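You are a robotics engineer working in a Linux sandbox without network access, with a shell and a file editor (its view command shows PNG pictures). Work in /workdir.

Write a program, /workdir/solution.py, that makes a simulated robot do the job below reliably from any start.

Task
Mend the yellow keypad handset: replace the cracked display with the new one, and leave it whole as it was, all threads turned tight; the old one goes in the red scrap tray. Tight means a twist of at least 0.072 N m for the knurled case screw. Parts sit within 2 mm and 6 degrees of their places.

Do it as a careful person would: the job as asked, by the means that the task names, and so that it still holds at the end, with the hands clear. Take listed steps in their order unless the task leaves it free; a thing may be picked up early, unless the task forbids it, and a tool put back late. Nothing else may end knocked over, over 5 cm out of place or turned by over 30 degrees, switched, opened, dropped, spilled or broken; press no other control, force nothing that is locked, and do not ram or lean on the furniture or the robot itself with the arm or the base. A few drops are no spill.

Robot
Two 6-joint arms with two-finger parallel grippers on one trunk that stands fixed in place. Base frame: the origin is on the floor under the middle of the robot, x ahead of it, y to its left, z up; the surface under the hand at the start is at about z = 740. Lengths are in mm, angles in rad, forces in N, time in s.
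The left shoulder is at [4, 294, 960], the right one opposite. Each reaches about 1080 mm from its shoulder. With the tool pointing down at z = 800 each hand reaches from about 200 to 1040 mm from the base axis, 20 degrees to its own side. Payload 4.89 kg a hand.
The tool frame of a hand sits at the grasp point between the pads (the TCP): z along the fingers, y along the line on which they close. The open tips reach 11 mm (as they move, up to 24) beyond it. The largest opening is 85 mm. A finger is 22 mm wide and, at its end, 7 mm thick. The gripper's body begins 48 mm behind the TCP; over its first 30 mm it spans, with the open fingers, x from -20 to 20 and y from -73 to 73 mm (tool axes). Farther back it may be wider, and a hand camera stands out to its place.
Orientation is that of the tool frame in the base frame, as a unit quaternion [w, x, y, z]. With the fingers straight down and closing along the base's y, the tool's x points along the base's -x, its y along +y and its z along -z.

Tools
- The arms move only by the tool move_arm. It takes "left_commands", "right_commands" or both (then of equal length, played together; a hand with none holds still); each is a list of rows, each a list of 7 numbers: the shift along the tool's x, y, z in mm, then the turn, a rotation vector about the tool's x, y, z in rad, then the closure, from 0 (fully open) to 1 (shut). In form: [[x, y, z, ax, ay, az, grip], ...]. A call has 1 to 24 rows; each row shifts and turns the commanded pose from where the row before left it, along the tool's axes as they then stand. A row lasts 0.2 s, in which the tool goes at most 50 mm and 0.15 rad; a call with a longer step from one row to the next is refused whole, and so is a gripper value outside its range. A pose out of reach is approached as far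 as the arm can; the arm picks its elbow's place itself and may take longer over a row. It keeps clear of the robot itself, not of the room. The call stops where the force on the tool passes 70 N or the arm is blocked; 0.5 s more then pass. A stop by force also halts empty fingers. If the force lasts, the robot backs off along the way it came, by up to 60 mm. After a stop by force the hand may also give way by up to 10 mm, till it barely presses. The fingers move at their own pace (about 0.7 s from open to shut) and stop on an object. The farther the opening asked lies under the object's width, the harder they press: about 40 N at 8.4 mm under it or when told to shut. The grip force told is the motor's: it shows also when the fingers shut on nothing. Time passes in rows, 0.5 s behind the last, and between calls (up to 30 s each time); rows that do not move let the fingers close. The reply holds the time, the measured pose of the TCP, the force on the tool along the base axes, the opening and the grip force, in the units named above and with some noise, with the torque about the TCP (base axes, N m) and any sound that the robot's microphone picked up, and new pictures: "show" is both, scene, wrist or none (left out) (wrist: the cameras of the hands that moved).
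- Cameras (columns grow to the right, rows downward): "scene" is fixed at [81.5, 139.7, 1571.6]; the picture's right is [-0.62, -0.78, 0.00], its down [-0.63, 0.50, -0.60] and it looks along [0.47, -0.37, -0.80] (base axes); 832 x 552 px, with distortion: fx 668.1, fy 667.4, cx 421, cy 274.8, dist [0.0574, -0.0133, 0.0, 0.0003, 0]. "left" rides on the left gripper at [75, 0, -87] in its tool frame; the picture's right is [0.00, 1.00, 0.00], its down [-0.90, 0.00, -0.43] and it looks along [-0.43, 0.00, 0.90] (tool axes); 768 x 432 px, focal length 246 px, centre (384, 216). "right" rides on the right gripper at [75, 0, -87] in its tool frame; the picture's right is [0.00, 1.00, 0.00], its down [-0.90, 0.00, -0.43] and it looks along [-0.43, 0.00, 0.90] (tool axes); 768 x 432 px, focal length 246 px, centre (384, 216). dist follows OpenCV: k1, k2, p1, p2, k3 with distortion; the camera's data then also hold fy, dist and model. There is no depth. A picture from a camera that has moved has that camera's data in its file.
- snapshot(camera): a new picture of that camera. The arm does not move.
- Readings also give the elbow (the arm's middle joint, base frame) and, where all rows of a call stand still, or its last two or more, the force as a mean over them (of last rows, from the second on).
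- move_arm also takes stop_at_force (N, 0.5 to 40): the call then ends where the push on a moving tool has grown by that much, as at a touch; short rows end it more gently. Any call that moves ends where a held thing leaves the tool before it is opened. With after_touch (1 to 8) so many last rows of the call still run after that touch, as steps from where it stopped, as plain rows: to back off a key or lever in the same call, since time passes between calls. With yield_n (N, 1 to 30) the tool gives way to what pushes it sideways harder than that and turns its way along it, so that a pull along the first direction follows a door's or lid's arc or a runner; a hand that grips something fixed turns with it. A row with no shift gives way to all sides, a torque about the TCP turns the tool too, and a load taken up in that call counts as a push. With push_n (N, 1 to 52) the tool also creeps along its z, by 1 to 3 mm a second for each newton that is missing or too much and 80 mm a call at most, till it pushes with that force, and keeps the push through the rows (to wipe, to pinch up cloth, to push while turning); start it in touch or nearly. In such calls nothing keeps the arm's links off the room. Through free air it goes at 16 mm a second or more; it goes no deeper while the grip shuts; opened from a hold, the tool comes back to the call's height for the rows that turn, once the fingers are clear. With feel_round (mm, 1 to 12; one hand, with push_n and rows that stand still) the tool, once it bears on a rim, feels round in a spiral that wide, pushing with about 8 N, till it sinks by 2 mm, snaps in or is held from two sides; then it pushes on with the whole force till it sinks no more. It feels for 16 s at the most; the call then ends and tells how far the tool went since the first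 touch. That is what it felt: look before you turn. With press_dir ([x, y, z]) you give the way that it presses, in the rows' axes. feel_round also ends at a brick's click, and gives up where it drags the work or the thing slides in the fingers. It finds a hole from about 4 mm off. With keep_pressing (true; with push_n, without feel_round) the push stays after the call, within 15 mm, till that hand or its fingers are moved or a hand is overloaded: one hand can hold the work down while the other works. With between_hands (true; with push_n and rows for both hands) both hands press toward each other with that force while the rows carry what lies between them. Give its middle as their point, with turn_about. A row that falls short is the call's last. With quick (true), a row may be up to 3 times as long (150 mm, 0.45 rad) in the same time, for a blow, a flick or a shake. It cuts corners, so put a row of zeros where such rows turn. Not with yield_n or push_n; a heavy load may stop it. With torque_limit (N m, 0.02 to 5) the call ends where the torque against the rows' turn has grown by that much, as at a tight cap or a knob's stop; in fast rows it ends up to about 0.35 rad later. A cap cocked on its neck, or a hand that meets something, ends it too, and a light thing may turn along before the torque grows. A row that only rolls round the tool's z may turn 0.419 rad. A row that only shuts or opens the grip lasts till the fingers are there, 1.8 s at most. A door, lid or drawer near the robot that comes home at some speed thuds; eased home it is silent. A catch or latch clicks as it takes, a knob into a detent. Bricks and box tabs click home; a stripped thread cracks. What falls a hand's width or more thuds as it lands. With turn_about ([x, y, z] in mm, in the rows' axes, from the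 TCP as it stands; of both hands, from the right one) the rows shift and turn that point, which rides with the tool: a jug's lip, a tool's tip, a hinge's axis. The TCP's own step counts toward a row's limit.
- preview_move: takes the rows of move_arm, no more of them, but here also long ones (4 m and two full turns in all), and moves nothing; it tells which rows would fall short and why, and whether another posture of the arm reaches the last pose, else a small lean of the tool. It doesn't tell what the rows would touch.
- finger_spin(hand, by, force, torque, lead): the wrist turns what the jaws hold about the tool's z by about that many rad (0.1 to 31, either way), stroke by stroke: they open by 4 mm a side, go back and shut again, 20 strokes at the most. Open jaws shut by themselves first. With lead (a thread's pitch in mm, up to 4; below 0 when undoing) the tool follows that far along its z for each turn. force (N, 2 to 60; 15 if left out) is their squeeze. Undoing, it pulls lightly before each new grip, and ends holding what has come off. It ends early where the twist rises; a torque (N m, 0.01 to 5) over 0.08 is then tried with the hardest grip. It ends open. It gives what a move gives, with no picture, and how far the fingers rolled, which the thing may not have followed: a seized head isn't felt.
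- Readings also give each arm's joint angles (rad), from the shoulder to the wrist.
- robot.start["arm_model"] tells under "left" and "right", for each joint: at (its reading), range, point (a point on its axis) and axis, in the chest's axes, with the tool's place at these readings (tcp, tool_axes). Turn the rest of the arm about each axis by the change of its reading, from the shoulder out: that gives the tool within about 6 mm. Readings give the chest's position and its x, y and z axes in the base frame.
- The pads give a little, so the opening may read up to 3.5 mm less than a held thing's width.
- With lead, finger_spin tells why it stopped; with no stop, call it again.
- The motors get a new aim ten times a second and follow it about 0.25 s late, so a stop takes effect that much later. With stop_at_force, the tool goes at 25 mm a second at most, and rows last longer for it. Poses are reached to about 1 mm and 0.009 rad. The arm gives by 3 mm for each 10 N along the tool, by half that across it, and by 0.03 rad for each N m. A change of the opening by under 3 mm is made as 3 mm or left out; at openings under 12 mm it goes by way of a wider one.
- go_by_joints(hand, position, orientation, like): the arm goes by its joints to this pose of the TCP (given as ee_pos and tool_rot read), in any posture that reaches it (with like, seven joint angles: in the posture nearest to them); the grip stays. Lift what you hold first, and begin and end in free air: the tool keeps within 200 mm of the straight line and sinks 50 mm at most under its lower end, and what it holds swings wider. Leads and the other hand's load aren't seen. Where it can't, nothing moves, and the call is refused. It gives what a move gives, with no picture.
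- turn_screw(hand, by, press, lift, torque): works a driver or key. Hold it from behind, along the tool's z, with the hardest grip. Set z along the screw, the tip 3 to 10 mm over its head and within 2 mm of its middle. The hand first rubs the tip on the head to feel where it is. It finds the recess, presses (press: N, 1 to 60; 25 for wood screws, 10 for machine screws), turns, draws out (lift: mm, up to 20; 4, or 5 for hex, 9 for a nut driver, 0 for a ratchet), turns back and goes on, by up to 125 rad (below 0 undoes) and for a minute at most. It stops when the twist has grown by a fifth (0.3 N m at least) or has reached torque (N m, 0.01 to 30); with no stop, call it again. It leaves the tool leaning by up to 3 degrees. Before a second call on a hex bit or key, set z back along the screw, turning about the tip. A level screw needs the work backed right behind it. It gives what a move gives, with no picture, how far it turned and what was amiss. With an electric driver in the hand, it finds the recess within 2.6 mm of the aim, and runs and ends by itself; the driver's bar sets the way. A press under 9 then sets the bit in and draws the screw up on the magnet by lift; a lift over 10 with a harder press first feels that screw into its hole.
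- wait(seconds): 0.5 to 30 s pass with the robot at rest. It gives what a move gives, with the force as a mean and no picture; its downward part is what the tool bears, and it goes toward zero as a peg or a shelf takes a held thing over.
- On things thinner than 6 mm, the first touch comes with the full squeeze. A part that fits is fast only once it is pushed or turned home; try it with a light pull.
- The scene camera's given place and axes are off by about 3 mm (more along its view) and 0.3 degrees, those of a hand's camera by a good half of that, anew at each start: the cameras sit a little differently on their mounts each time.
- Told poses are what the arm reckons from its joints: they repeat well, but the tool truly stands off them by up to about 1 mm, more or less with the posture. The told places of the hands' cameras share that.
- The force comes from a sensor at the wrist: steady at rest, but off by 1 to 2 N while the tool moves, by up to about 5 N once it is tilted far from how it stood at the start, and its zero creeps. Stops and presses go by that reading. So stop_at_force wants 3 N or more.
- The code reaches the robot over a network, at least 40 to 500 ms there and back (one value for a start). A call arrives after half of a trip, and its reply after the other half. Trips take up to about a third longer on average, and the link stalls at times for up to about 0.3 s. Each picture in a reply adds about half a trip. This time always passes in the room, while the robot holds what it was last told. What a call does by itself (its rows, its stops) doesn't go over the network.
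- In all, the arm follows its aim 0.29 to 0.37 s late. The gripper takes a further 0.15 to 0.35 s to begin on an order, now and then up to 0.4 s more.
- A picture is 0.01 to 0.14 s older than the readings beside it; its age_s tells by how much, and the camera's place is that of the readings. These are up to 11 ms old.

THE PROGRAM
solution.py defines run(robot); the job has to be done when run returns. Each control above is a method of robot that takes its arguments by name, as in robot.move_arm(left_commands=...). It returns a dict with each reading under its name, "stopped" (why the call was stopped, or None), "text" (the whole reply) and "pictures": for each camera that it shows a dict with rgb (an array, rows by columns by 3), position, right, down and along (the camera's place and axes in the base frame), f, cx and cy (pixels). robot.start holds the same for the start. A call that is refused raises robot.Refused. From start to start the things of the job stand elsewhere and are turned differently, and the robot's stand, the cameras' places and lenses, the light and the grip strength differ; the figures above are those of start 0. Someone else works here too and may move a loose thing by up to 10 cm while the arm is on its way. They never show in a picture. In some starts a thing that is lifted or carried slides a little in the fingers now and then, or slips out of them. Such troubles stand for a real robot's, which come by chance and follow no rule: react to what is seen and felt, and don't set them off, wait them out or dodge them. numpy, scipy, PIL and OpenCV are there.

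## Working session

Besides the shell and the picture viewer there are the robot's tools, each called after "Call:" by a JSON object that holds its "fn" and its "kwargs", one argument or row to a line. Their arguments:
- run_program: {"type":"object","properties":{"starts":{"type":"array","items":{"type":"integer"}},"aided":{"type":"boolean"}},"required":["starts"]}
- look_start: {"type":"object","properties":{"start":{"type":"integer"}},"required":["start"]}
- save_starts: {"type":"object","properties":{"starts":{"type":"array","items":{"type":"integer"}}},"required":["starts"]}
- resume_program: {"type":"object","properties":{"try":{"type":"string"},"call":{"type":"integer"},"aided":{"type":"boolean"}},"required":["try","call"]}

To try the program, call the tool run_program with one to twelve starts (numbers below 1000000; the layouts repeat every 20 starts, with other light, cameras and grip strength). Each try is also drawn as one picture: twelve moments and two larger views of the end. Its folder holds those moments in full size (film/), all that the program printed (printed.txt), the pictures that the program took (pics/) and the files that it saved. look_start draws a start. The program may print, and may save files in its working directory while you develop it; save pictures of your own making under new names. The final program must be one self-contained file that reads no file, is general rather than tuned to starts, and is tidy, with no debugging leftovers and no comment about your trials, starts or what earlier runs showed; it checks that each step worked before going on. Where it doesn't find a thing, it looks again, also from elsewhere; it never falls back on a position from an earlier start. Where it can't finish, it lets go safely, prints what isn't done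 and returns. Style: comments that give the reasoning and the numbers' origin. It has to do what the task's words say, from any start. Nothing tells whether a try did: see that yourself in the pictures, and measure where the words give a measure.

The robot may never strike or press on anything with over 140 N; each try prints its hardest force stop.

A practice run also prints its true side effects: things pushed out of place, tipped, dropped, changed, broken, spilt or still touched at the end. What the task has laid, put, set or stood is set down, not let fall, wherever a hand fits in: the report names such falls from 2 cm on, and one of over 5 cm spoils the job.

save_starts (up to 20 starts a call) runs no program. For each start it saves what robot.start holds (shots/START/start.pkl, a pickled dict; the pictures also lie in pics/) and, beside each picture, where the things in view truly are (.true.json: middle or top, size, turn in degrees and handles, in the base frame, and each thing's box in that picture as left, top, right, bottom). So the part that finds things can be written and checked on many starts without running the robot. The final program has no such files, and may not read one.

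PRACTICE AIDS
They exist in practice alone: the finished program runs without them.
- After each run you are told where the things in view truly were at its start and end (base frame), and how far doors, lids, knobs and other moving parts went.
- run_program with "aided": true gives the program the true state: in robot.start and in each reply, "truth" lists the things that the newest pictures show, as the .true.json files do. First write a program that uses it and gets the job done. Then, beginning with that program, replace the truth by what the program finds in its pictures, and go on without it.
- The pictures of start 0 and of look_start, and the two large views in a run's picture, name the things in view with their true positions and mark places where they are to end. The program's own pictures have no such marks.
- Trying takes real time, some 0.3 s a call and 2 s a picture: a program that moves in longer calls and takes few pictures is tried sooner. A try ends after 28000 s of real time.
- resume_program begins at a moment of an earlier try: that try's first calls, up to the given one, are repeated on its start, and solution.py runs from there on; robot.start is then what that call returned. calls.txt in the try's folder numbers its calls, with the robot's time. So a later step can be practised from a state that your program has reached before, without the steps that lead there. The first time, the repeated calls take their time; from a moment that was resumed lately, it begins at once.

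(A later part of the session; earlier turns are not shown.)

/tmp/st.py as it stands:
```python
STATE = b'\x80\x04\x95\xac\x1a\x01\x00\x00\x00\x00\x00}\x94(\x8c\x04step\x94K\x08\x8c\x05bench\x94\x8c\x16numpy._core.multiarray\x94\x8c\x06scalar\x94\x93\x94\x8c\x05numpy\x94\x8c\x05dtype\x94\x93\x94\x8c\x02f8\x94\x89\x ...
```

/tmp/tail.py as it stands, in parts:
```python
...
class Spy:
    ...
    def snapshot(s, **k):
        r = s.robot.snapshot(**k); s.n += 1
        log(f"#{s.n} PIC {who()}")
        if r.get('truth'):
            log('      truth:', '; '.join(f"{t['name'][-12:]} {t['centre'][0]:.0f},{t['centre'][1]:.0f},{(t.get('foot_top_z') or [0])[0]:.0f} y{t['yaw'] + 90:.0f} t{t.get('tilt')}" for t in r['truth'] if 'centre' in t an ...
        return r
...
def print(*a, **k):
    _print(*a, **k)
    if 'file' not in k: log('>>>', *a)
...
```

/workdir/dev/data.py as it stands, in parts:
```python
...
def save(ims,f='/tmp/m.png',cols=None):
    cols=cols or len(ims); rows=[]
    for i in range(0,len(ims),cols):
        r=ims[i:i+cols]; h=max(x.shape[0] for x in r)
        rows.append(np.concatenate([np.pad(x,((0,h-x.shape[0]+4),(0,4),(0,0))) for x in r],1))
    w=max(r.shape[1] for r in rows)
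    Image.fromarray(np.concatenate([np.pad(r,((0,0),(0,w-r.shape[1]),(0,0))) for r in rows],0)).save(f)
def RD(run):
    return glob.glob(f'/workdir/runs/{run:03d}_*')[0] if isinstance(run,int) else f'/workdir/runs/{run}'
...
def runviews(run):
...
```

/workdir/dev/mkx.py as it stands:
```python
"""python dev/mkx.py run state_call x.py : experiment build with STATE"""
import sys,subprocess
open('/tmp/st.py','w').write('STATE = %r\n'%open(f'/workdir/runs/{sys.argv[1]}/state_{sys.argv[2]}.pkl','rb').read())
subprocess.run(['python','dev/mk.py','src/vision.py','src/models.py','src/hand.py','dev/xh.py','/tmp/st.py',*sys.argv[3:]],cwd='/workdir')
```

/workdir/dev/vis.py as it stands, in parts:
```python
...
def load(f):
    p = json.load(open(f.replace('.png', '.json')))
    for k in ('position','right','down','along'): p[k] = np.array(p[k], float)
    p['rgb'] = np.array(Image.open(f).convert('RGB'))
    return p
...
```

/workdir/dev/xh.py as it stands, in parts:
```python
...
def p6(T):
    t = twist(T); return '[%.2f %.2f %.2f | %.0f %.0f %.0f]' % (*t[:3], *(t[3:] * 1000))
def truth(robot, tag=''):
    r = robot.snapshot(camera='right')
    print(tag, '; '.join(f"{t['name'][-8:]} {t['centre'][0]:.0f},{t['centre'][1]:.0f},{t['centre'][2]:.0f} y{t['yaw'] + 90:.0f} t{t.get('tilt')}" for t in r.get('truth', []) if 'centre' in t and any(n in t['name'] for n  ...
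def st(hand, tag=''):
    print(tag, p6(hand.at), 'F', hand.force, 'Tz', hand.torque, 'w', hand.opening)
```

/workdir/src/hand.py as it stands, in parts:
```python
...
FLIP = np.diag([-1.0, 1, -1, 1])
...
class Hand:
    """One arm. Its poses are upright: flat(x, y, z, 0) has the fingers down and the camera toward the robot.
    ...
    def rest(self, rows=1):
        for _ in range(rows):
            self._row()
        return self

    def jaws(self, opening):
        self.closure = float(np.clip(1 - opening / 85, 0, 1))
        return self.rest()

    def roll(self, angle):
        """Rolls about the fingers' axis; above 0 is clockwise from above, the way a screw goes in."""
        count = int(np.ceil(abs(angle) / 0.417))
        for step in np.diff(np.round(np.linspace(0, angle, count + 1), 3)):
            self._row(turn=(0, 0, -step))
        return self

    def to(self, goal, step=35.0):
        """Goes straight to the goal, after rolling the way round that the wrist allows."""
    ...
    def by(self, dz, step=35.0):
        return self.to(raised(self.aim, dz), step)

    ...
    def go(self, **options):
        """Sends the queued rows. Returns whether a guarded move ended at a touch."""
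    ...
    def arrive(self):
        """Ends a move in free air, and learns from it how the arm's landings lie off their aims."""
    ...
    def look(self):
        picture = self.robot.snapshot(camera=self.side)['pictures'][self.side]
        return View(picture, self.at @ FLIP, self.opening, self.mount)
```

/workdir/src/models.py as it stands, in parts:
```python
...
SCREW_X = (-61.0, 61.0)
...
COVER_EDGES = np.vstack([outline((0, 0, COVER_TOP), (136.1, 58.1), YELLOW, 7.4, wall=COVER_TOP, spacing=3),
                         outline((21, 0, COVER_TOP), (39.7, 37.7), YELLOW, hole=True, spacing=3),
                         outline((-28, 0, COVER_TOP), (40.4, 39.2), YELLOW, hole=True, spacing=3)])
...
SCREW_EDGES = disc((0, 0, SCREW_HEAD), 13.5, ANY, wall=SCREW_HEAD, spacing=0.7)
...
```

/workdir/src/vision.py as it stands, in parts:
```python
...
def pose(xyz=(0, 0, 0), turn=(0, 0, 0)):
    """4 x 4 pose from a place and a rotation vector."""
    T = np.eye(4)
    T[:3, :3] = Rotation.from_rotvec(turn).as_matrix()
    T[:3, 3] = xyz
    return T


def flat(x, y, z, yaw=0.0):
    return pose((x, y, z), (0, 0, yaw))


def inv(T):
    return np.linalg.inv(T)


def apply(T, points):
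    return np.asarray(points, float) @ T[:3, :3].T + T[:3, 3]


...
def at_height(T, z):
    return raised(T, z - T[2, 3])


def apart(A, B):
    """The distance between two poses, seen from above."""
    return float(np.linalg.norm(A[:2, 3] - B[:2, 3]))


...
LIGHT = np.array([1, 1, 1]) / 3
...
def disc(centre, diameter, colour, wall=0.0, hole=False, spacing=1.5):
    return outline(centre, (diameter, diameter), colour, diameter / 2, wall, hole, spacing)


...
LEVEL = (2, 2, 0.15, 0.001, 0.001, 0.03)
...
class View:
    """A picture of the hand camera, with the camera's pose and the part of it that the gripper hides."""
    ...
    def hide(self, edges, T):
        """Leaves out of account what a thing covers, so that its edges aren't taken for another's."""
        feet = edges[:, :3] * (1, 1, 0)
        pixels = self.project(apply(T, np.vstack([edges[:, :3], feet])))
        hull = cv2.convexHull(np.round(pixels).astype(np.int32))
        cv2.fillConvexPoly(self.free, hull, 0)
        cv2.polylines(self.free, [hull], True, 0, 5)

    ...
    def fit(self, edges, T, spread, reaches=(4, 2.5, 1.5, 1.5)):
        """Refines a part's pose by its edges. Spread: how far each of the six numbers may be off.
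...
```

Call:
{"fn": "resume_program", "kwargs": {
  "try": "026_start34",
  "call": 151,
  "aided": true
}}

```text
start 34: the program ran to its end; ended at 334 s after 17 calls; force stops 0; side effects: kp screw0 is still touched; picture: runs/039_start34/film.png
truly, at the start (base frame, mm): new display middle [611.0, -93.0, 754.0], turned -95.0 degrees; display retainer middle [735.0, -210.0, 765.0], turned -90.0 degrees; keypad middle [707.0, -210.0, 771.0], turned -90.0 degrees; yellow front cover middle [735.0, -210.0, 768.0], turned -90.0 degrees; knurled case screw middle [674.0, -210.0, 774.0], turned -90.0 degrees; knurled case screw middle [796.0, -210.0, 774.0], turned -90.0 degrees; cracked display middle [755.0, -210.0, 764.0], turned -90.0 degrees; red scrap tray top [775.0, -390.0, 744.0], turned -90.0 degrees; processor shield middle [615.0, 159.0, 754.0], turned -90.0 degrees; vibration motor middle [615.0, 211.0, 755.0], turned -90.0 degrees; zoom camera middle [670.0, 159.0, 754.0], turned -90.0 degrees; wide camera middle [670.0, 211.0, 754.0], turned -90.0 degrees; charging port module middle [615.0, 263.0, 755.0], turned -90.0 degrees; sim holder middle [670.0, 263.0, 754.0], turned -90.0 degrees; lens ring middle [725.0, 211.0, 754.0], turned -90.0 degrees; screw block middle [635.0, -360.0, 746.0], turned -90.0 degrees
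truly, at the end (base frame, mm): new display middle [754.0, -210.0, 765.0], turned -90.0 degrees; display retainer middle [734.0, -210.0, 766.0], turned -90.0 degrees; keypad middle [706.0, -210.0, 771.0], turned -90.0 degrees; earpiece capsule middle [780.0, -210.0, 771.0], turned -90.0 degrees; yellow front cover middle [735.0, -210.0, 769.0], turned -90.0 degrees; knurled case screw middle [674.0, -210.0, 778.0], turned -124.0 degrees; knurled case screw middle [634.0, -339.0, 753.0], turned -36.0 degrees; cracked display middle [775.0, -390.0, 746.0], turned -90.0 degrees; red scrap tray top [775.0, -390.0, 744.0], turned -90.0 degrees; handset body middle [735.0, -210.0, 762.0], turned -90.0 degrees; screw block middle [634.0, -359.0, 746.0], turned -91.0 degrees; spares board middle [715.0, -42.0, 749.0], turned -95.0 degrees; red scrap tray middle [775.0, -390.0, 751.0], turned -90.0 degrees; repair leaflet middle [990.0, -157.0, 873.0], turned -92.0 degrees; speaker module middle [615.0, 315.0, 755.0], turned -90.0 degrees; charging port module middle [615.0, 263.0, 755.0], turned -90.0 degrees
hover 5 [672.30 -209.90 806.60 | 2 -4 -1571] F [ 0.2 -0.1  0.2] Tz -0.01 w 13.6
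low False [672.40 -210.00 803.40 | 2 -4 -1571] F [ 0.3 -0.1  0.1] Tz 0.0 w 13.6
  display 755,-210,764 y1 t0; retainer 735,-210,765 y0 t0; nt cover 735,-210,768 y0 t0; se screw 673,-210,780 y-37 t0; se screw 634,-339,753 y54 t0; set body 735,-210,762 y0 t0
open [672.40 -210.00 803.40 | 2 -4 -1571] F [ 0.06 -0.13  0.27] Tz 0.01 w 18.0
  display 755,-210,764 y0 t0; retainer 735,-210,765 y0 t0; nt cover 736,-210,768 y0 t0; se screw 674,-210,778 y-34 t0; se screw 634,-339,753 y54 t0; set body 735,-210,762 y0 t0
  display 755,-210,764 y0 t0; retainer 735,-210,765 y0 t0; nt cover 736,-210,768 y0 t0; se screw 674,-210,778 y-34 t0; se screw 634,-339,753 y54 t0; set body 735,-210,762 y0 t0
shut [673.00 -210.00 803.50 | 2 -4 -1571] F [ 1.47 -0.08  0.36] Tz 0.0 w 13.6
  display 754,-210,764 y0 t0; retainer 734,-210,766 y0 t0; nt cover 735,-210,768 y0 t1; se screw 674,-210,778 y-34 t0; se screw 634,-339,753 y54 t0; set body 735,-210,762 y0 t0
pull [673.10 -210.00 803.80 | -0 -2 -1571] F [ 1.21  0.07 -1.83] Tz 0.0 w 13.6
  display 754,-210,764 y0 t0; retainer 734,-210,766 y0 t0; nt cover 735,-210,769 y0 t1; se screw 674,-210,778 y-34 t0; se screw 634,-339,753 y54 t0; set body 735,-210,762 y0 t0
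```

```bash
cd /workdir && cat > /tmp/x.py <<'E'
import pickle
OFFS = [(0,0),(0.8,0),(0,0.8),(-0.8,0),(0,-0.8),(1.1,0),(0,1.1),(-1.1,0),(0,-1.1),(1.4,0),(0,1.4),(-1.4,0),(0,-1.4),(1.8,0),(0,1.8)]
Z = 804.9
def run(robot):
    S = pickle.loads(STATE)
    hand = Hand(robot, 'right'); hand.closure = 1.0
    R = Rotation.from_rotvec((-0.3487,-0.3485,1.5423)).as_matrix()
    hand.mount = pose(R.T @ np.array([75, 0, -88.0])) @ S['mount']
    H = S['things']['handset'][0]
    c = np.array([673.5, -210.3])
    for D in OFFS:
        hand.to(flat(*(c + D), 812, -np.pi/2)).arrive()
        v = hand.look(); v.hide(SCREW_EDGES, hand.at @ flat(0, 0, -25.45)); H, q = v.fit(COVER_EDGES, H, LEVEL)
        hand.to(flat(*(c + D), Z, -np.pi/2), 3).arrive()
        print('OFF', D, 'err thread', hand.at[:2,3] - c, 'err cover', hand.at[:2,3] - apply(H, (-61,0,0))[:2], 'z', hand.at[2,3], hand.force)
        hand.jaws(18).rest(2).go(); truth(robot)
        v = hand.look(); T, q = v.fit(SCREW_EDGES, flat(*c, 761.46+11.5+3.6), (2, 2, 0.01, .001, .001, .001)); print('    seen', p6(T), q)
        if q < 0.6 or apart(T, flat(*c, 0)) > 1.2: break
        c = T[:2, 3]
        hand.jaws(24).by(4).to(flat(*c, 801.9, -np.pi/2), 3).arrive()
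        hand.jaws(0).go(); st(hand, '    shut'); truth(robot, '    ')
        hand.by(-1.2).roll(1.2).go(); hand.by(2.7).roll(-2.4).go()
        hand.by(2, 1).rest(2).go()
        if hand.force[2] < -1: 
            st(hand, '  STUCK'); break
        hand.to(at_height(hand.aim, 812), 3).go()
E
python dev/mkx.py 026_start34 142 /tmp/x.py
```

```text
(no output)
```

Call:
{"fn": "resume_program", "kwargs": {
  "try": "026_start34",
  "call": 151,
  "aided": true
}}

```text
start 34: the program ran to its end; ended at 337 s after 19 calls; force stops 0; side effects: none; picture: runs/040_start34/film.png
truly, at the start (base frame, mm): new display middle [611.0, -93.0, 754.0], turned -95.0 degrees; display retainer middle [735.0, -210.0, 765.0], turned -90.0 degrees; keypad middle [707.0, -210.0, 771.0], turned -90.0 degrees; yellow front cover middle [735.0, -210.0, 768.0], turned -90.0 degrees; knurled case screw middle [674.0, -210.0, 774.0], turned -90.0 degrees; knurled case screw middle [796.0, -210.0, 774.0], turned -90.0 degrees; cracked display middle [755.0, -210.0, 764.0], turned -90.0 degrees; red scrap tray top [775.0, -390.0, 744.0], turned -90.0 degrees; processor shield middle [615.0, 159.0, 754.0], turned -90.0 degrees; vibration motor middle [615.0, 211.0, 755.0], turned -90.0 degrees; zoom camera middle [670.0, 159.0, 754.0], turned -90.0 degrees; wide camera middle [670.0, 211.0, 754.0], turned -90.0 degrees; charging port module middle [615.0, 263.0, 755.0], turned -90.0 degrees; sim holder middle [670.0, 263.0, 754.0], turned -90.0 degrees; lens ring middle [725.0, 211.0, 754.0], turned -90.0 degrees; screw block middle [635.0, -360.0, 746.0], turned -90.0 degrees
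truly, at the end (base frame, mm): new display middle [755.0, -210.0, 764.0], turned -90.0 degrees; display retainer middle [735.0, -210.0, 765.0], turned -90.0 degrees; keypad middle [708.0, -210.0, 771.0], turned -90.0 degrees; earpiece capsule middle [782.0, -210.0, 769.0], turned -91.0 degrees; yellow front cover middle [736.0, -210.0, 768.0], turned -90.0 degrees; knurled case screw middle [677.0, -210.0, 777.0], turned -148.0 degrees; knurled case screw middle [634.0, -339.0, 753.0], turned -36.0 degrees; cracked display middle [775.0, -390.0, 746.0], turned -90.0 degrees; red scrap tray top [775.0, -390.0, 744.0], turned -90.0 degrees; handset body middle [735.0, -210.0, 762.0], turned -90.0 degrees; screw block middle [634.0, -359.0, 746.0], turned -91.0 degrees; spares board middle [715.0, -42.0, 749.0], turned -95.0 degrees; red scrap tray middle [775.0, -390.0, 751.0], turned -90.0 degrees; repair leaflet middle [990.0, -157.0, 873.0], turned -92.0 degrees; speaker module middle [615.0, 315.0, 755.0], turned -90.0 degrees; charging port module middle [615.0, 263.0, 755.0], turned -90.0 degrees
OFF (0, 0) err thread [0.8 0.2] err cover [1.32 0.61] z 805.3 [0.  0.4 0.3]
  display 755,-210,764 y0 t0; retainer 735,-210,765 y0 t0; nt cover 736,-210,768 y0 t0; se screw 674,-210,778 y-47 t0; se screw 634,-339,753 y54 t0; set body 735,-210,762 y0 t0
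    seen [673.98 -209.38 776.56 | 0 0 0] 0.8297872340425532
    shut [673.80 -210.00 801.80 | -4 -2 -1576] F [-0.48  0.16  0.4 ] Tz 0.02 w 13.6
      display 755,-210,764 y0 t0; retainer 735,-210,765 y0 t0; nt cover 736,-210,768 y0 t0; se screw 675,-210,778 y-47 t0; se screw 634,-339,753 y54 t0; set body 735,-210,762 y0 t0
OFF (0.8, 0) err thread [ 1.12 -0.32] err cover [ 1.32 -0.5 ] z 805.3 [ 0.   0.5 -0.3]
  display 755,-210,764 y0 t0; retainer 735,-210,765 y0 t0; nt cover 736,-210,768 y0 t0; se screw 677,-210,777 y-58 t31; se screw 634,-339,753 y54 t0; set body 735,-210,762 y0 t0
    seen [673.45 -208.87 776.56 | -0 -0 -0] 0.30612244897959184
```

```bash
cd /workdir && cat runs/040_start34/printed.txt | sed 's/; se screw 634,-339,753 y54 t0//' | cut -c1-200
```

```text
OFF (0, 0) err thread [0.8 0.2] err cover [1.32 0.61] z 805.3 [0.  0.4 0.3]
  display 755,-210,764 y0 t0; retainer 735,-210,765 y0 t0; nt cover 736,-210,768 y0 t0; se screw 674,-210,778 y-47 t0; set body 735,-210,762 y0 t0
    seen [673.98 -209.38 776.56 | 0 0 0] 0.8297872340425532
    shut [673.80 -210.00 801.80 | -4 -2 -1576] F [-0.48  0.16  0.4 ] Tz 0.02 w 13.6
      display 755,-210,764 y0 t0; retainer 735,-210,765 y0 t0; nt cover 736,-210,768 y0 t0; se screw 675,-210,778 y-47 t0; set body 735,-210,762 y0 t0
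OFF (0.8, 0) err thread [ 1.12 -0.32] err cover [ 1.32 -0.5 ] z 805.3 [ 0.   0.5 -0.3]
  display 755,-210,764 y0 t0; retainer 735,-210,765 y0 t0; nt cover 736,-210,768 y0 t0; se screw 677,-210,777 y-58 t31; set body 735,-210,762 y0 t0
    seen [673.45 -208.87 776.56 | -0 -0 -0] 0.30612244897959184
```

```bash
cd /workdir && grep -n 'SHELL_EDGES\|BODY_EDGES\|COVER_EDGES\|>>>\|====' runs/026_start34/debug.txt | cut -c1-170 | head -90; awk '/^#136/,/^#142/' runs/026_start34/debug.txt | cut -c1-220
```

```text
1:==== step 0 at call 0
29:>>> done: find and measure the handset
31:==== step 1 at call 13
42:>>> done: find spares board, screw block and scrap tray
43:==== step 2 at call 15
47:      fit COVER_EDGES ['LEVEL'] [733.44 -209.67 761.37 | -0 0 0] q=0.88 d=[-0.12 0.09 -0.09 | -0 0 -1]
69:>>>    enter [  0.     0.   -25.71] [ -1.01   0.59 -26.13] [  0.     0.   -25.34]
80:      fit COVER_EDGES ['LEVEL'] [733.07 -209.48 761.43 | 0 -0 1] q=0.97 d=[-0.37 0.19 -0.03 | 0 -0 1]
102:>>>    enter [  0.     0.   -25.71] [ -1.01   0.33 -26.08] [  0.     0.   -25.34]
110:>>> done: take out the case screws
111:==== step 3 at call 65
115:      fit COVER_EDGES ['LEVEL'] [733.17 -209.70 761.43 | 0 0 6] q=0.96 d=[-0.39 0.06 -0.03 | 0 0 4]
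116:      fit COVER_EDGES ['LEVEL'] [733.33 -209.70 761.40 | -0 0 -3136] q=0.58 d=[-0.16 -0.01 -0.03 | -0 -0 -0]
123:      fit COVER_EDGES ['IN_PADS'] [773.70 3.76 778.05 | 2 -5 -79] q=0.93 d=[0.19 -0.05 -0.37 | 0 1 3]
129:>>>    put cover [ 0.75  0.18  0.1   0.   -0.   -0.  ]
133:      fit COVER_EDGES ['LEVEL'] [773.42 3.82 748.53 | -0 -0 -82] q=0.93 d=[0.59 0.46 0.07 | -0 -0 -1]
134:      fit COVER_EDGES ['LEVEL'] [773.79 3.79 748.51 | 0 -0 3060] q=0.57 d=[-0.37 0.00 -0.02 | -0 -0 0]
154:>>>    put retainer [ 0.52 -0.1  -0.34  0.   -0.01 -0.  ]
160:>>> done: lift off cover and retainer
161:==== step 4 at call 90
183:>>>    put cracked display [-0.14 -0.09  0.38  0.   -0.    0.  ]
189:>>> done: put the cracked display in the scrap tray
190:==== step 5 at call 102
203:      fit BODY_EDGES ['LEVEL'] [733.26 -209.87 761.39 | -0 0 5] q=0.90 d=[0.19 -0.39 -0.07 | -0 0 3]
207:>>>    put new display [ 0.29 -0.22  1.19 -0.   -0.   -0.  ]
214:      fit BODY_EDGES ['LEVEL'] [733.20 -209.75 761.43 | -0 0 5] q=0.90 d=[-0.06 0.11 -0.03 | -0 0 0]
215:>>>    sits new display [0.01 0.01 0.12] [-2.88 -0.78  4.18]
216:>>> done: fit the new display
217:==== step 6 at call 114
235:      fit SHELL_EDGES ['LEVEL'] [733.39 -209.68 761.47 | -0 0 6] q=0.87 d=[0.18 0.08 0.00 | -0 0 1]
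239:>>>    put retainer [ 0.07  0.08 -0.23 -0.    0.   -0.  ]
246:      fit SHELL_EDGES ['LEVEL'] [733.38 -209.98 761.38 | -0 0 5] q=0.85 d=[-0.01 -0.31 -0.08 | 0 0 -1]
247:      fit SHELL_EDGES ['LEVEL'] [733.38 -209.99 761.38 | 0 0 5] q=0.85 d=[1.00 0.68 -0.08 | 0 0 1]
248:>>>    sits retainer [-0.2  -0.13  0.11] [ 1.62  1.86 -0.06]
255:      fit SHELL_EDGES ['LEVEL'] [733.28 -209.68 761.42 | 0 0 6] q=0.80 d=[-0.10 0.31 -0.04 | 0 0 1]
256:      fit SHELL_EDGES ['LEVEL'] [733.28 -209.68 761.42 | 0 0 6] q=0.80 d=[-0.10 0.31 -0.04 | 0 0 3]
257:>>>    sits keypad [-0.4  -0.19  0.27] [-1.38 -4.16 -2.4 ]
269:      fit SHELL_EDGES ['LEVEL'] [733.22 -210.00 761.36 | 0 0 5] q=0.74 d=[-0.06 -0.32 -0.10 | 0 0 -1]
270:      fit SHELL_EDGES ['LEVEL'] [733.23 -210.00 761.36 | 0 0 5] q=0.74 d=[-1.05 -0.32 -0.10 | 0 0 2]
271:>>>    sits earpiece [-0.27  0.1  -0.11] [-0.23  0.68  1.22]
272:>>> done: put back retainer, keypad and earpiece
273:==== step 7 at call 130
277:      fit COVER_EDGES ['LEVEL'] [773.43 3.91 748.48 | -0 -0 -82] q=0.93 d=[0.00 0.09 0.02 | -0 -0 -0]
278:      fit COVER_EDGES ['LEVEL'] [773.79 3.88 748.45 | 0 -0 3060] q=0.57 d=[-0.36 -0.00 -0.03 | 0 -0 -0]
285:      fit COVER_EDGES ['IN_PADS'] [733.44 -209.78 778.73 | -1 -1 5] q=0.93 d=[0.41 0.37 0.05 | 1 1 1]
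289:>>>    put cover [ 0.27 -0.23 -0.33 -0.   -0.   -0.  ]
293:      fit COVER_EDGES ['LEVEL'] [733.24 -210.21 761.42 | 0 0 5] q=0.97 d=[0.02 -0.20 -0.04 | 0 0 0]
294:      fit COVER_EDGES ['LEVEL'] [733.43 -210.20 761.40 | -0 0 -3136] q=0.58 d=[-0.19 -0.01 -0.02 | -0 -0 0]
295:      fit COVER_EDGES ['SEATED'] [733.31 -210.20 761.32 | 2 0 5] q=0.97 d=[0.07 0.01 -0.10 | 2 -0 -0]
296:>>>    sits cover [ 0.08 -0.19 -0.14] [ 1.69 -0.    0.04]
297:>>> done: put back the cover
298:==== step 8 at call 142
314:      fit COVER_EDGES ['LEVEL'] [733.01 -210.28 761.43 | 0 0 3] q=0.88 d=[-0.22 -0.27 -0.04 | 0 0 -3]
318:>>>    enter [  0.     0.   -25.45] [ -0.46   0.23 -25.52] [  0.     0.   -24.34]
348:>>> lower screw: twist 0.093 N m, head -0.0 mm against before
364:      fit COVER_EDGES ['LEVEL'] [732.73 -210.61 761.54 | -0 -0 2] q=1.00 d=[-0.28 -0.33 0.08 | -0 -0 -0]
368:>>>    enter [  0.     0.   -25.35] [ -0.78   0.07 -25.65] [  0.     0.   -25.04]
389:>>> upper screw: twist 0.094 N m, head +0.1 mm against before
390:>>> done: turn the case screws tight
#136 t=291.0 bring<put<move n=16 [733.40 -210.10 801.20 | -2 -2 4] F=[0.4, 0.6, 0.1] Tz=-0.01 w=58.0 ff=29.5 q7=0.11 
#137 PIC look<bring<put<move<fit_cover
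      truth: new display 755,-210,762 y1 t0; lay retainer 735,-210,762 y0 t0; keypad 707,-210,767 y0 t0; iece capsule 781,-210,767 y0 t0;  front cover 735,-210,779 y0 t0; d case screw 634,-379,746 y54 t0; d case screw 63
      fit COVER_EDGES ['IN_PADS'] [733.44 -209.78 778.73 | -1 -1 5] q=0.93 d=[0.41 0.37 0.05 | 1 1 1]
#138 t=292.5 put<move<fit_cover n=3 [733.60 -210.00 796.60 | -2 -2 4] F=[0.4, 0.3, -0.2] Tz=0.0 w=58.0 ff=29.4 q7=0.11 
#139 t=295.5 lower<put<move<fit_cover n=11 [733.50 -210.60 783.70 | -2 -2 2] F=[0.1, 0.4, 0.8] Tz=0.01 w=58.0 ff=29.2 q7=0.108 ['stopped in row 11 (right hand): the force on the tool changed by as much as was asked; the 
#140 t=296.9 press<put<move<fit_cover n=3 [733.50 -210.60 783.60 | -4 -2 2] F=[-0.02, 0.54, 2.68] Tz=0.01 w=58.0 ff=29.5 q7=0.11 
>>>    put cover [ 0.27 -0.23 -0.33 -0.   -0.   -0.  ]
#141 t=299.2 locate<sits<move n=6 [733.40 -210.50 811.70 | -4 -2 2] F=[0.1, 0.3, -0.4] Tz=-0.01 w=69.2 ff=0.1 q7=0.11 
#142 PIC look<look<locate<sits<move
```

```bash
cd /workdir && cat > /tmp/a.py <<'E'
import sys; sys.path.insert(0,'/workdir/dev')
import numpy as np, cv2
from PIL import Image
import glob
fs=sorted(glob.glob('/workdir/runs/035_start34/pics/*_right.png'))
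print(fs)
ims=[np.array(Image.open(f).convert('RGB')) for f in fs]
sel=[cv2.resize(im[60:400,170:600],None,fx=2,fy=2,interpolation=cv2.INTER_CUBIC) for im in (ims[-9],ims[-5],ims[-6],ims[-3])]
Image.fromarray(np.vstack([np.hstack(sel[:2]),np.hstack(sel[2:])])).save('/tmp/m.png')
E
python /tmp/a.py
```

```text
['/workdir/runs/035_start34/pics/185_right.png', '/workdir/runs/035_start34/pics/186_right.png', '/workdir/runs/035_start34/pics/188_right.png', '/workdir/runs/035_start34/pics/190_right.png', '/workdir/runs/035_start34/pics/192_right.png', '/workdir/runs/035_start34/pics/194_right.png', '/workdir/runs/035_start34/pics/196_right.png', '/workdir/runs/035_start34/pics/198_right.png', '/workdir/runs/035_start34/pics/201_right.png', '/workdir/runs/035_start34/pics/203_right.png', '/workdir/runs/035_start34/pics/205_right.png', '/workdir/runs/035_start34/pics/207_right.png']
```

View /tmp/m.png

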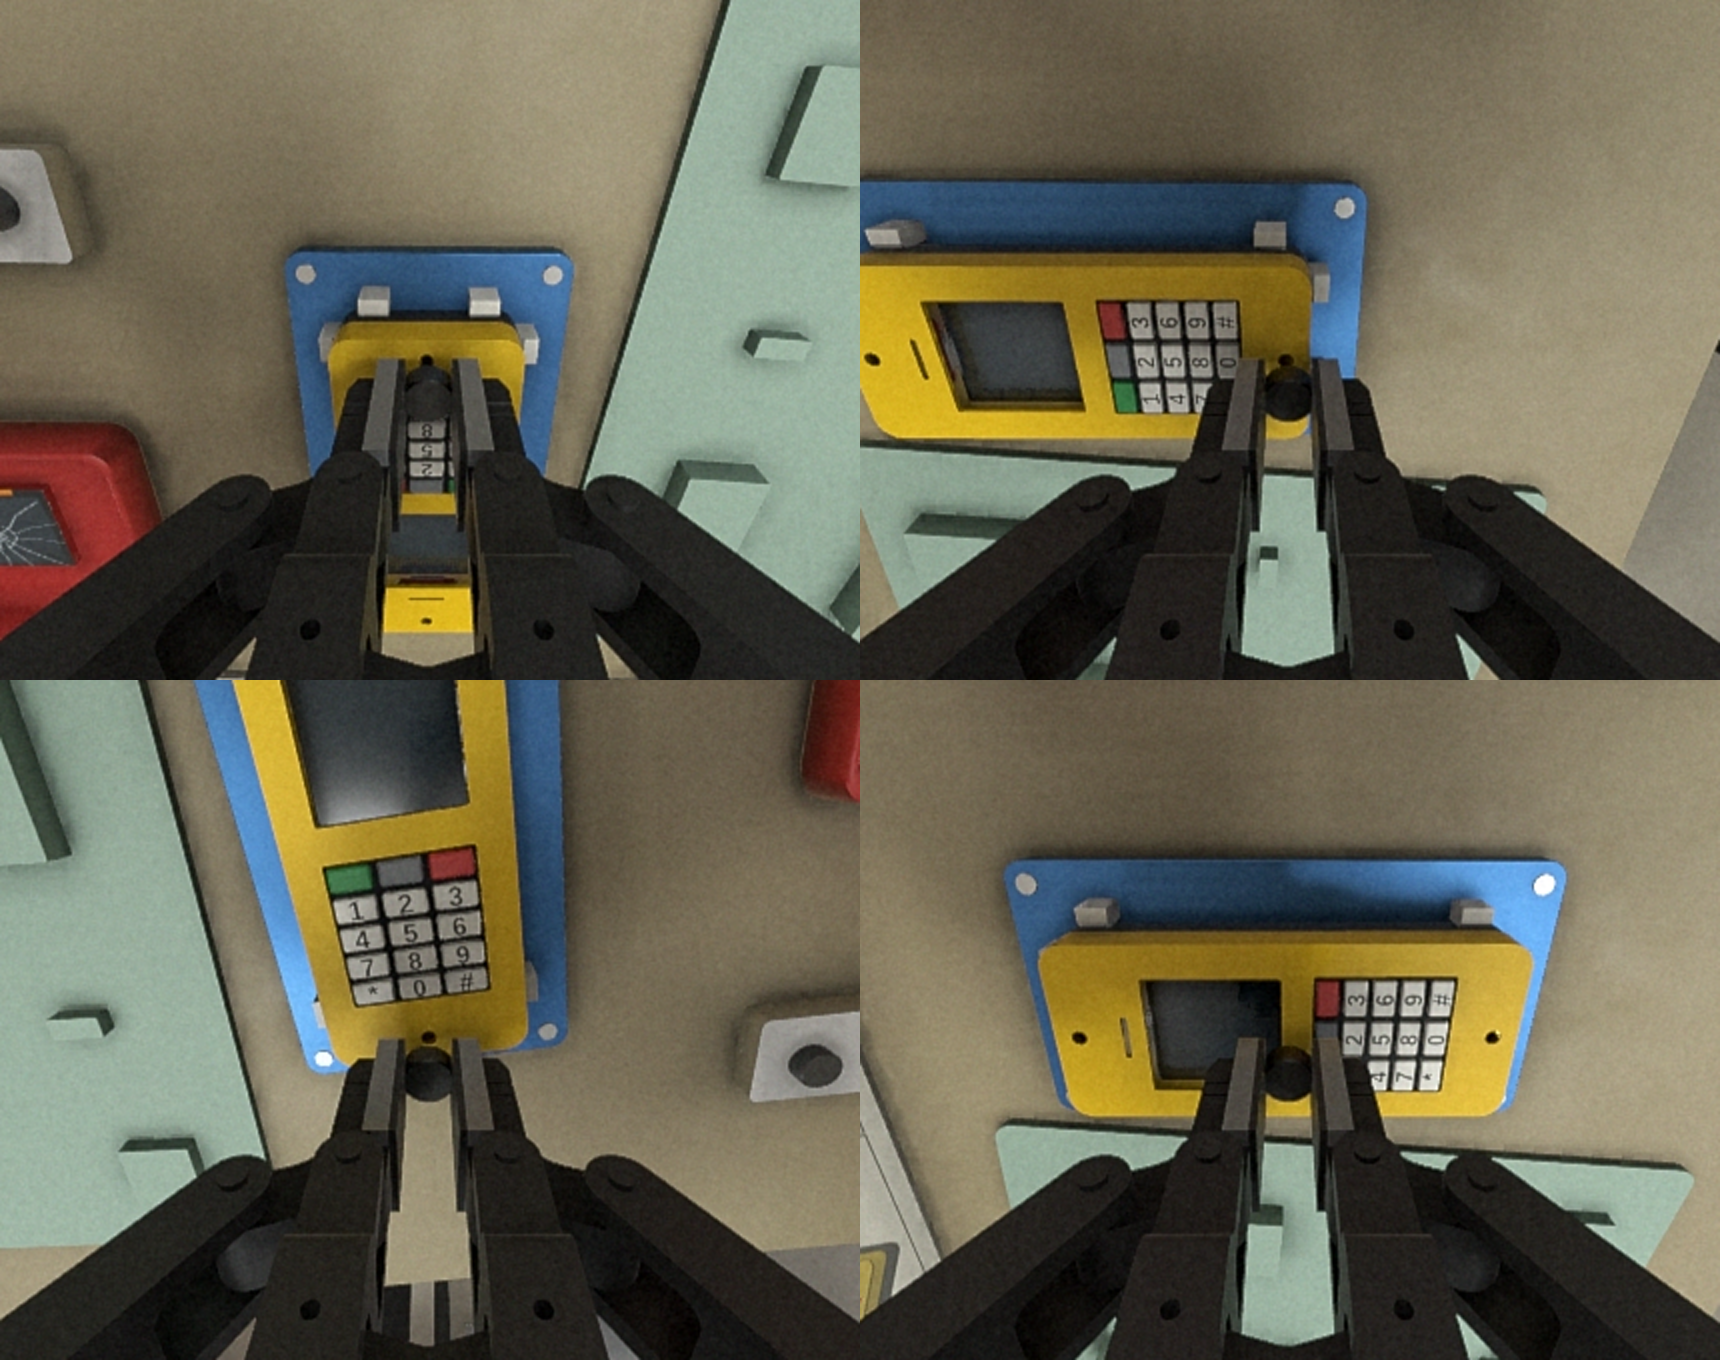

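```bash
cd /workdir && cat > /tmp/x.py <<'E'
import pickle
def run(robot):
    S = pickle.loads(STATE)
    hand = Hand(robot, 'right'); hand.closure = 1.0
    R = Rotation.from_rotvec((-0.3487,-0.3485,1.5423)).as_matrix()
    hand.mount = pose(R.T @ np.array([75, 0, -88.0])) @ S['mount']
    H = S['things']['handset'][0]
    c = np.array([673.1, -210.4])
    def see(tag):
        r = robot.snapshot(camera='right')
        v = View(r['pictures']['right'], hand.at @ FLIP, hand.opening, hand.mount)
        v.hide(SCREW_EDGES, hand.at @ flat(0, 0, -25.45)); T, q = v.fit(COVER_EDGES, H, (2,2,3,.03,.03,.02))
        st(hand, tag); print('       cover', p6(T), '%.2f' % q, '; '.join(f"{t['name'][-8:]} {t['centre'][0]:.0f},{t['centre'][1]:.0f},{t['centre'][2]:.0f} t{t.get('tilt')}" for t in r.get('truth', []) if 'centre' in t and t['centre'][1] > -300 and any(n in t['name'] for n in ('new display', 'case screw', 'handset'))))
    hand.to(flat(*c, 812, -np.pi/2)).arrive()
    for k in range(4):
        hand.to(flat(*c, 809, -np.pi/2)).to(flat(*c, 806, -np.pi/2)).arrive()
    hand.rest(3).go(); see('hover')
    for z in (803.8, 803.3, 802.9, 802.5, 802.1, 801.7, 801.3):
        hand.to(flat(*c, z, -np.pi/2), 1.2).rest(3).go(); see('z %.1f' % z)
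        hand.by(2, 1).rest(3).go(); see('   up')
E
python dev/mkx.py 026_start34 142 /tmp/x.py
```

```text
(no output)
```

Call:
{"fn": "resume_program", "kwargs": {
  "try": "026_start34",
  "call": 151,
  "aided": true
}}

```text
start 34: the program ran to its end; ended at 353 s after 35 calls; force stops 0; side effects: kp screw0 is still touched; picture: runs/041_start34/film.png
truly, at the start (base frame, mm): new display middle [611.0, -93.0, 754.0], turned -95.0 degrees; display retainer middle [735.0, -210.0, 765.0], turned -90.0 degrees; keypad middle [707.0, -210.0, 771.0], turned -90.0 degrees; yellow front cover middle [735.0, -210.0, 768.0], turned -90.0 degrees; knurled case screw middle [674.0, -210.0, 774.0], turned -90.0 degrees; knurled case screw middle [796.0, -210.0, 774.0], turned -90.0 degrees; cracked display middle [755.0, -210.0, 764.0], turned -90.0 degrees; red scrap tray top [775.0, -390.0, 744.0], turned -90.0 degrees; processor shield middle [615.0, 159.0, 754.0], turned -90.0 degrees; vibration motor middle [615.0, 211.0, 755.0], turned -90.0 degrees; zoom camera middle [670.0, 159.0, 754.0], turned -90.0 degrees; wide camera middle [670.0, 211.0, 754.0], turned -90.0 degrees; charging port module middle [615.0, 263.0, 755.0], turned -90.0 degrees; sim holder middle [670.0, 263.0, 754.0], turned -90.0 degrees; lens ring middle [725.0, 211.0, 754.0], turned -90.0 degrees; screw block middle [635.0, -360.0, 746.0], turned -90.0 degrees
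truly, at the end (base frame, mm): new display middle [755.0, -210.0, 765.0], turned -90.0 degrees; display retainer middle [735.0, -210.0, 766.0], turned -90.0 degrees; keypad middle [707.0, -210.0, 772.0], turned -90.0 degrees; earpiece capsule middle [781.0, -210.0, 770.0], turned -90.0 degrees; yellow front cover middle [734.0, -210.0, 768.0], turned -90.0 degrees; knurled case screw middle [674.0, -210.0, 779.0], turned -128.0 degrees; knurled case screw middle [634.0, -339.0, 753.0], turned -36.0 degrees; cracked display middle [775.0, -390.0, 746.0], turned -90.0 degrees; red scrap tray top [775.0, -390.0, 744.0], turned -90.0 degrees; handset body middle [735.0, -210.0, 762.0], turned -90.0 degrees; screw block middle [634.0, -359.0, 746.0], turned -91.0 degrees; spares board middle [715.0, -42.0, 749.0], turned -95.0 degrees; red scrap tray middle [775.0, -390.0, 751.0], turned -90.0 degrees; repair leaflet middle [990.0, -157.0, 873.0], turned -92.0 degrees; speaker module middle [615.0, 315.0, 755.0], turned -90.0 degrees; charging port module middle [615.0, 263.0, 755.0], turned -90.0 degrees
3 [673.00 -210.20 803.50 | 4 -4 -1569] F [-0.16  0.32  0.17] Tz 0.01 w 13.6
       cover [733.99 -210.36 761.06 | -2 3 6] 0.98  display 755,-210,764 t0; se screw 674,-210,780 t0; set body 735,-210,762 t0
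   up [672.90 -210.10 805.40 | 4 -4 -1569] F [-0.32  0.26 -0.17] Tz 0.0 w 13.6
       cover [733.78 -210.20 761.28 | -2 3 6] 0.98  display 755,-210,764 t0; se screw 674,-210,782 t0; set body 735,-210,762 t0
z 802.9 [673.10 -210.30 802.70 | 4 -4 -1569] F [ 0.08  0.31 -0.09] Tz 0.0 w 13.6
       cover [734.03 -210.47 761.17 | -2 3 6] 1.00  display 755,-210,764 t0; se screw 674,-210,779 t0; set body 735,-210,762 t0
   up [673.20 -210.30 804.80 | 4 -4 -1569] F [-0.01  0.18 -0.27] Tz -0.01 w 13.6
       cover [734.09 -210.43 761.13 | -2 3 6] 0.98  display 755,-210,764 t0; se screw 674,-210,781 t0; set body 735,-210,762 t0
z 802.5 [673.20 -210.30 802.70 | 4 -4 -1569] F [ 0.13  0.07 -0.02] Tz 0.01 w 13.6
       cover [734.05 -210.47 761.15 | -2 4 6] 0.99  display 755,-210,764 t0; se screw 674,-210,779 t0; set body 735,-210,762 t0
   up [673.10 -210.30 804.50 | 4 -4 -1569] F [ 0.08  0.04 -0.34] Tz -0.01 w 13.6
       cover [733.86 -210.43 761.26 | -2 4 7] 0.99  display 755,-210,764 t0; se screw 674,-210,781 t0; set body 735,-210,762 t0
z 802.1 [673.30 -210.20 801.50 | 4 -4 -1569] F [ 0.67 -0.17 -0.53] Tz 0.02 w 13.6
       cover [733.91 -210.31 761.25 | 2 3 2] 0.99  display 755,-210,764 t0; se screw 674,-210,778 t0; set body 735,-210,762 t0
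   up [673.50 -210.10 803.60 | 2 -2 -1576] F [ 0.68  0.29 -1.39] Tz 0.02 w 13.6
       cover [733.97 -210.27 763.00 | 1 7 1] 0.99  display 755,-210,766 t0; se screw 674,-210,780 t0; set body 735,-210,764 t0
z 801.7 [673.50 -210.10 801.50 | 2 -2 -1576] F [-0.1   0.21 -0.72] Tz 0.01 w 13.6
       cover [734.05 -210.22 761.07 | -1 4 2] 0.99  display 755,-210,764 t0; se screw 674,-210,778 t0; set body 735,-210,762 t0
   up [673.40 -210.20 803.10 | -0 -0 -1576] F [ 0.36  0.14 -1.64] Tz 0.01 w 13.6
       cover [733.81 -210.30 762.46 | -0 9 1] 0.99  display 755,-210,765 t0; se screw 674,-210,779 t0; set body 735,-210,763 t0
z 801.3 [673.40 -210.00 801.70 | 2 -2 -1578] F [-0.21  0.1  -0.48] Tz 0.01 w 13.6
       cover [733.99 -210.13 761.34 | -1 3 2] 1.00  display 755,-210,764 t0; se screw 674,-210,778 t0; set body 735,-210,762 t0
   up [673.60 -210.20 802.50 | 2 -2 -1578] F [ 0.31  0.15 -1.58] Tz 0.0 w 13.6
       cover [734.04 -210.32 761.85 | -1 8 2] 0.99  display 755,-210,765 t0; se screw 674,-210,779 t0; set body 735,-210,762 t0
```

```bash
cd /workdir && cat runs/041_start34/printed.txt | cut -c1-200 | head -12
```

```text
hover [673.00 -210.20 806.30 | 4 -4 -1569] F [0.09 0.15 0.18] Tz -0.01 w 13.6
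       cover [733.99 -210.25 761.13 | -2 4 6] 0.99  display 755,-210,764 t0; se screw 674,-210,783 t0; set body 735,-210,762 t0
z 803.8 [672.90 -210.20 803.60 | 4 -4 -1569] F [-0.25 -0.06  0.32] Tz 0.0 w 13.6
       cover [733.97 -210.33 761.16 | -2 2 6] 0.97  display 755,-210,764 t0; se screw 674,-210,780 t0; set body 735,-210,762 t0
   up [673.00 -210.20 805.30 | 4 -4 -1569] F [-0.1   0.15  0.18] Tz 0.0 w 13.6
       cover [733.93 -210.33 761.16 | -2 4 6] 0.98  display 755,-210,764 t0; se screw 674,-210,782 t0; set body 735,-210,762 t0
z 803.3 [673.00 -210.20 803.50 | 4 -4 -1569] F [-0.16  0.32  0.17] Tz 0.01 w 13.6
       cover [733.99 -210.36 761.06 | -2 3 6] 0.98  display 755,-210,764 t0; se screw 674,-210,780 t0; set body 735,-210,762 t0
   up [672.90 -210.10 805.40 | 4 -4 -1569] F [-0.32  0.26 -0.17] Tz 0.0 w 13.6
       cover [733.78 -210.20 761.28 | -2 3 6] 0.98  display 755,-210,764 t0; se screw 674,-210,782 t0; set body 735,-210,762 t0
z 802.9 [673.10 -210.30 802.70 | 4 -4 -1569] F [ 0.08  0.31 -0.09] Tz 0.0 w 13.6
       cover [734.03 -210.47 761.17 | -2 3 6] 1.00  display 755,-210,764 t0; se screw 674,-210,779 t0; set body 735,-210,762 t0
```

```bash
cd /workdir && cat > /tmp/a.py <<'E'
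import sys; sys.path.insert(0,'/workdir/dev'); sys.path.insert(0,'/workdir/src_bak_034')
import importlib, vision
sys.path.insert(0,'/workdir/src_bak_034')
from data import *
from models import *
np.set_printoptions(suppress=True, precision=2, linewidth=220)
print(vision.__file__)
for s in range(28,40):
    run=f'026_start{s}'
    if s in (32,36): continue
    V=runviews(run)
    st=pickle.load(open(sorted(glob.glob(RD(run)+'/state_*.pkl'),key=lambda f:int(f.split('_')[-1][:-4]))[1],'rb'))
    H=st['things']['handset'][0]
    out=[];o2=[]
    for n in V:
        if 'gauge' in V[n].who:
            v=V[n](); T,q=v.fit(COVER_EDGES,H,LEVEL)
            r=[]
            for x in SCREW_X:
                S,q2=v.fit(SCREW_EDGES,T@flat(x,0,11.5),(2,2,.01,.001,.001,.001)); r+=list((inv(T)@S)[:2,3]-(x,0)) if q2>0.6 else [np.nan]*2
            out.append(r)
        if 'pick<move' in V[n].who and 60<n<75 or 'sits' in V[n].who and n>135:
            v=V[n](); T,q=v.fit(COVER_EDGES,H,LEVEL)
            if q<0.8: continue
            r=[]
            for x in SCREW_X:
                S,q2=v.fit(disc((0,0,0),4.2,LIGHT,hole=True,spacing=0.6),T@flat(x,0,11.5),(2,2,.01,.001,.001,.001)); r+=list((inv(T)@S)[:2,3]-(x,0)) if q2>0.6 else [np.nan]*2
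            o2.append(r)
    print(s,'screws',np.array(out).ravel(),'holes',np.array(o2).ravel())
E
python /tmp/a.py
```

```text
/workdir/src_bak_034/vision.py
28 screws [-0.09  0.13 -0.1   0.14  0.2  -0.11 -0.07 -0.23  0.27 -0.02 -0.28 -0.03] holes [ 0.18  0.14 -0.17  0.01]
29 screws [ 0.04  0.07 -0.13  0.03  0.04 -0.31  0.07 -0.21  0.35 -0.05 -0.15 -0.04] holes [ 0.1  -0.   -0.16 -0.07  0.06  0.05 -0.19  0.01]
30 screws [-0.02  0.1  -0.1   0.08  0.15 -0.14 -0.09 -0.05  0.31 -0.03 -0.12 -0.  ] holes [ 0.    0.14 -0.15 -0.01  0.27  0.03 -0.21 -0.02]
31 screws [ 0.04  0.09  0.02  0.    0.12 -0.17 -0.02 -0.24  0.34 -0.04 -0.16 -0.02] holes [ 0.12 -0.01 -0.07  0.03 -0.18  0.14 -0.12  0.  ]
33 screws [-0.04 -0.03  0.07  0.14  0.14 -0.21 -0.11 -0.16  0.23 -0.04 -0.25 -0.06] holes [ 0.11  0.06 -0.34  0.02  0.04  0.02 -0.24  0.  ]
34 screws [ 0.05  0.11 -0.1   0.    0.03 -0.15 -0.04 -0.22  0.35 -0.06 -0.16 -0.02] holes [ 0.19 -0.03 -0.3   0.01  0.23  0.09 -0.3  -0.02]
35 screws [-0.02  0.16 -0.04  0.24  0.19 -0.15 -0.04 -0.09  0.31  0.09 -0.09  0.01] holes [ 0.1   0.18 -0.14  0.09  0.11  0.16 -0.13  0.03]
37 screws [ 0.02  0.18 -0.08  0.19  0.26 -0.15 -0.12 -0.25  0.27  0.02 -0.19  0.02] holes [ 0.03  0.17 -0.31  0.01  0.25  0.07 -0.29  0.05]
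38 screws [ 0.09  0.08 -0.19  0.11  0.1  -0.19 -0.03 -0.21  0.3   0.02 -0.12 -0.03] holes [ 0.27 -0.03 -0.38 -0.02  0.46  0.15 -0.41 -0.01]
39 screws [ 0.17  0.14 -0.07  0.05  0.1  -0.11 -0.05 -0.14  0.29  0.   -0.24 -0.06] holes [ 0.1   0.01 -0.23  0.01  0.17 -0.12 -0.21 -0.02]
```

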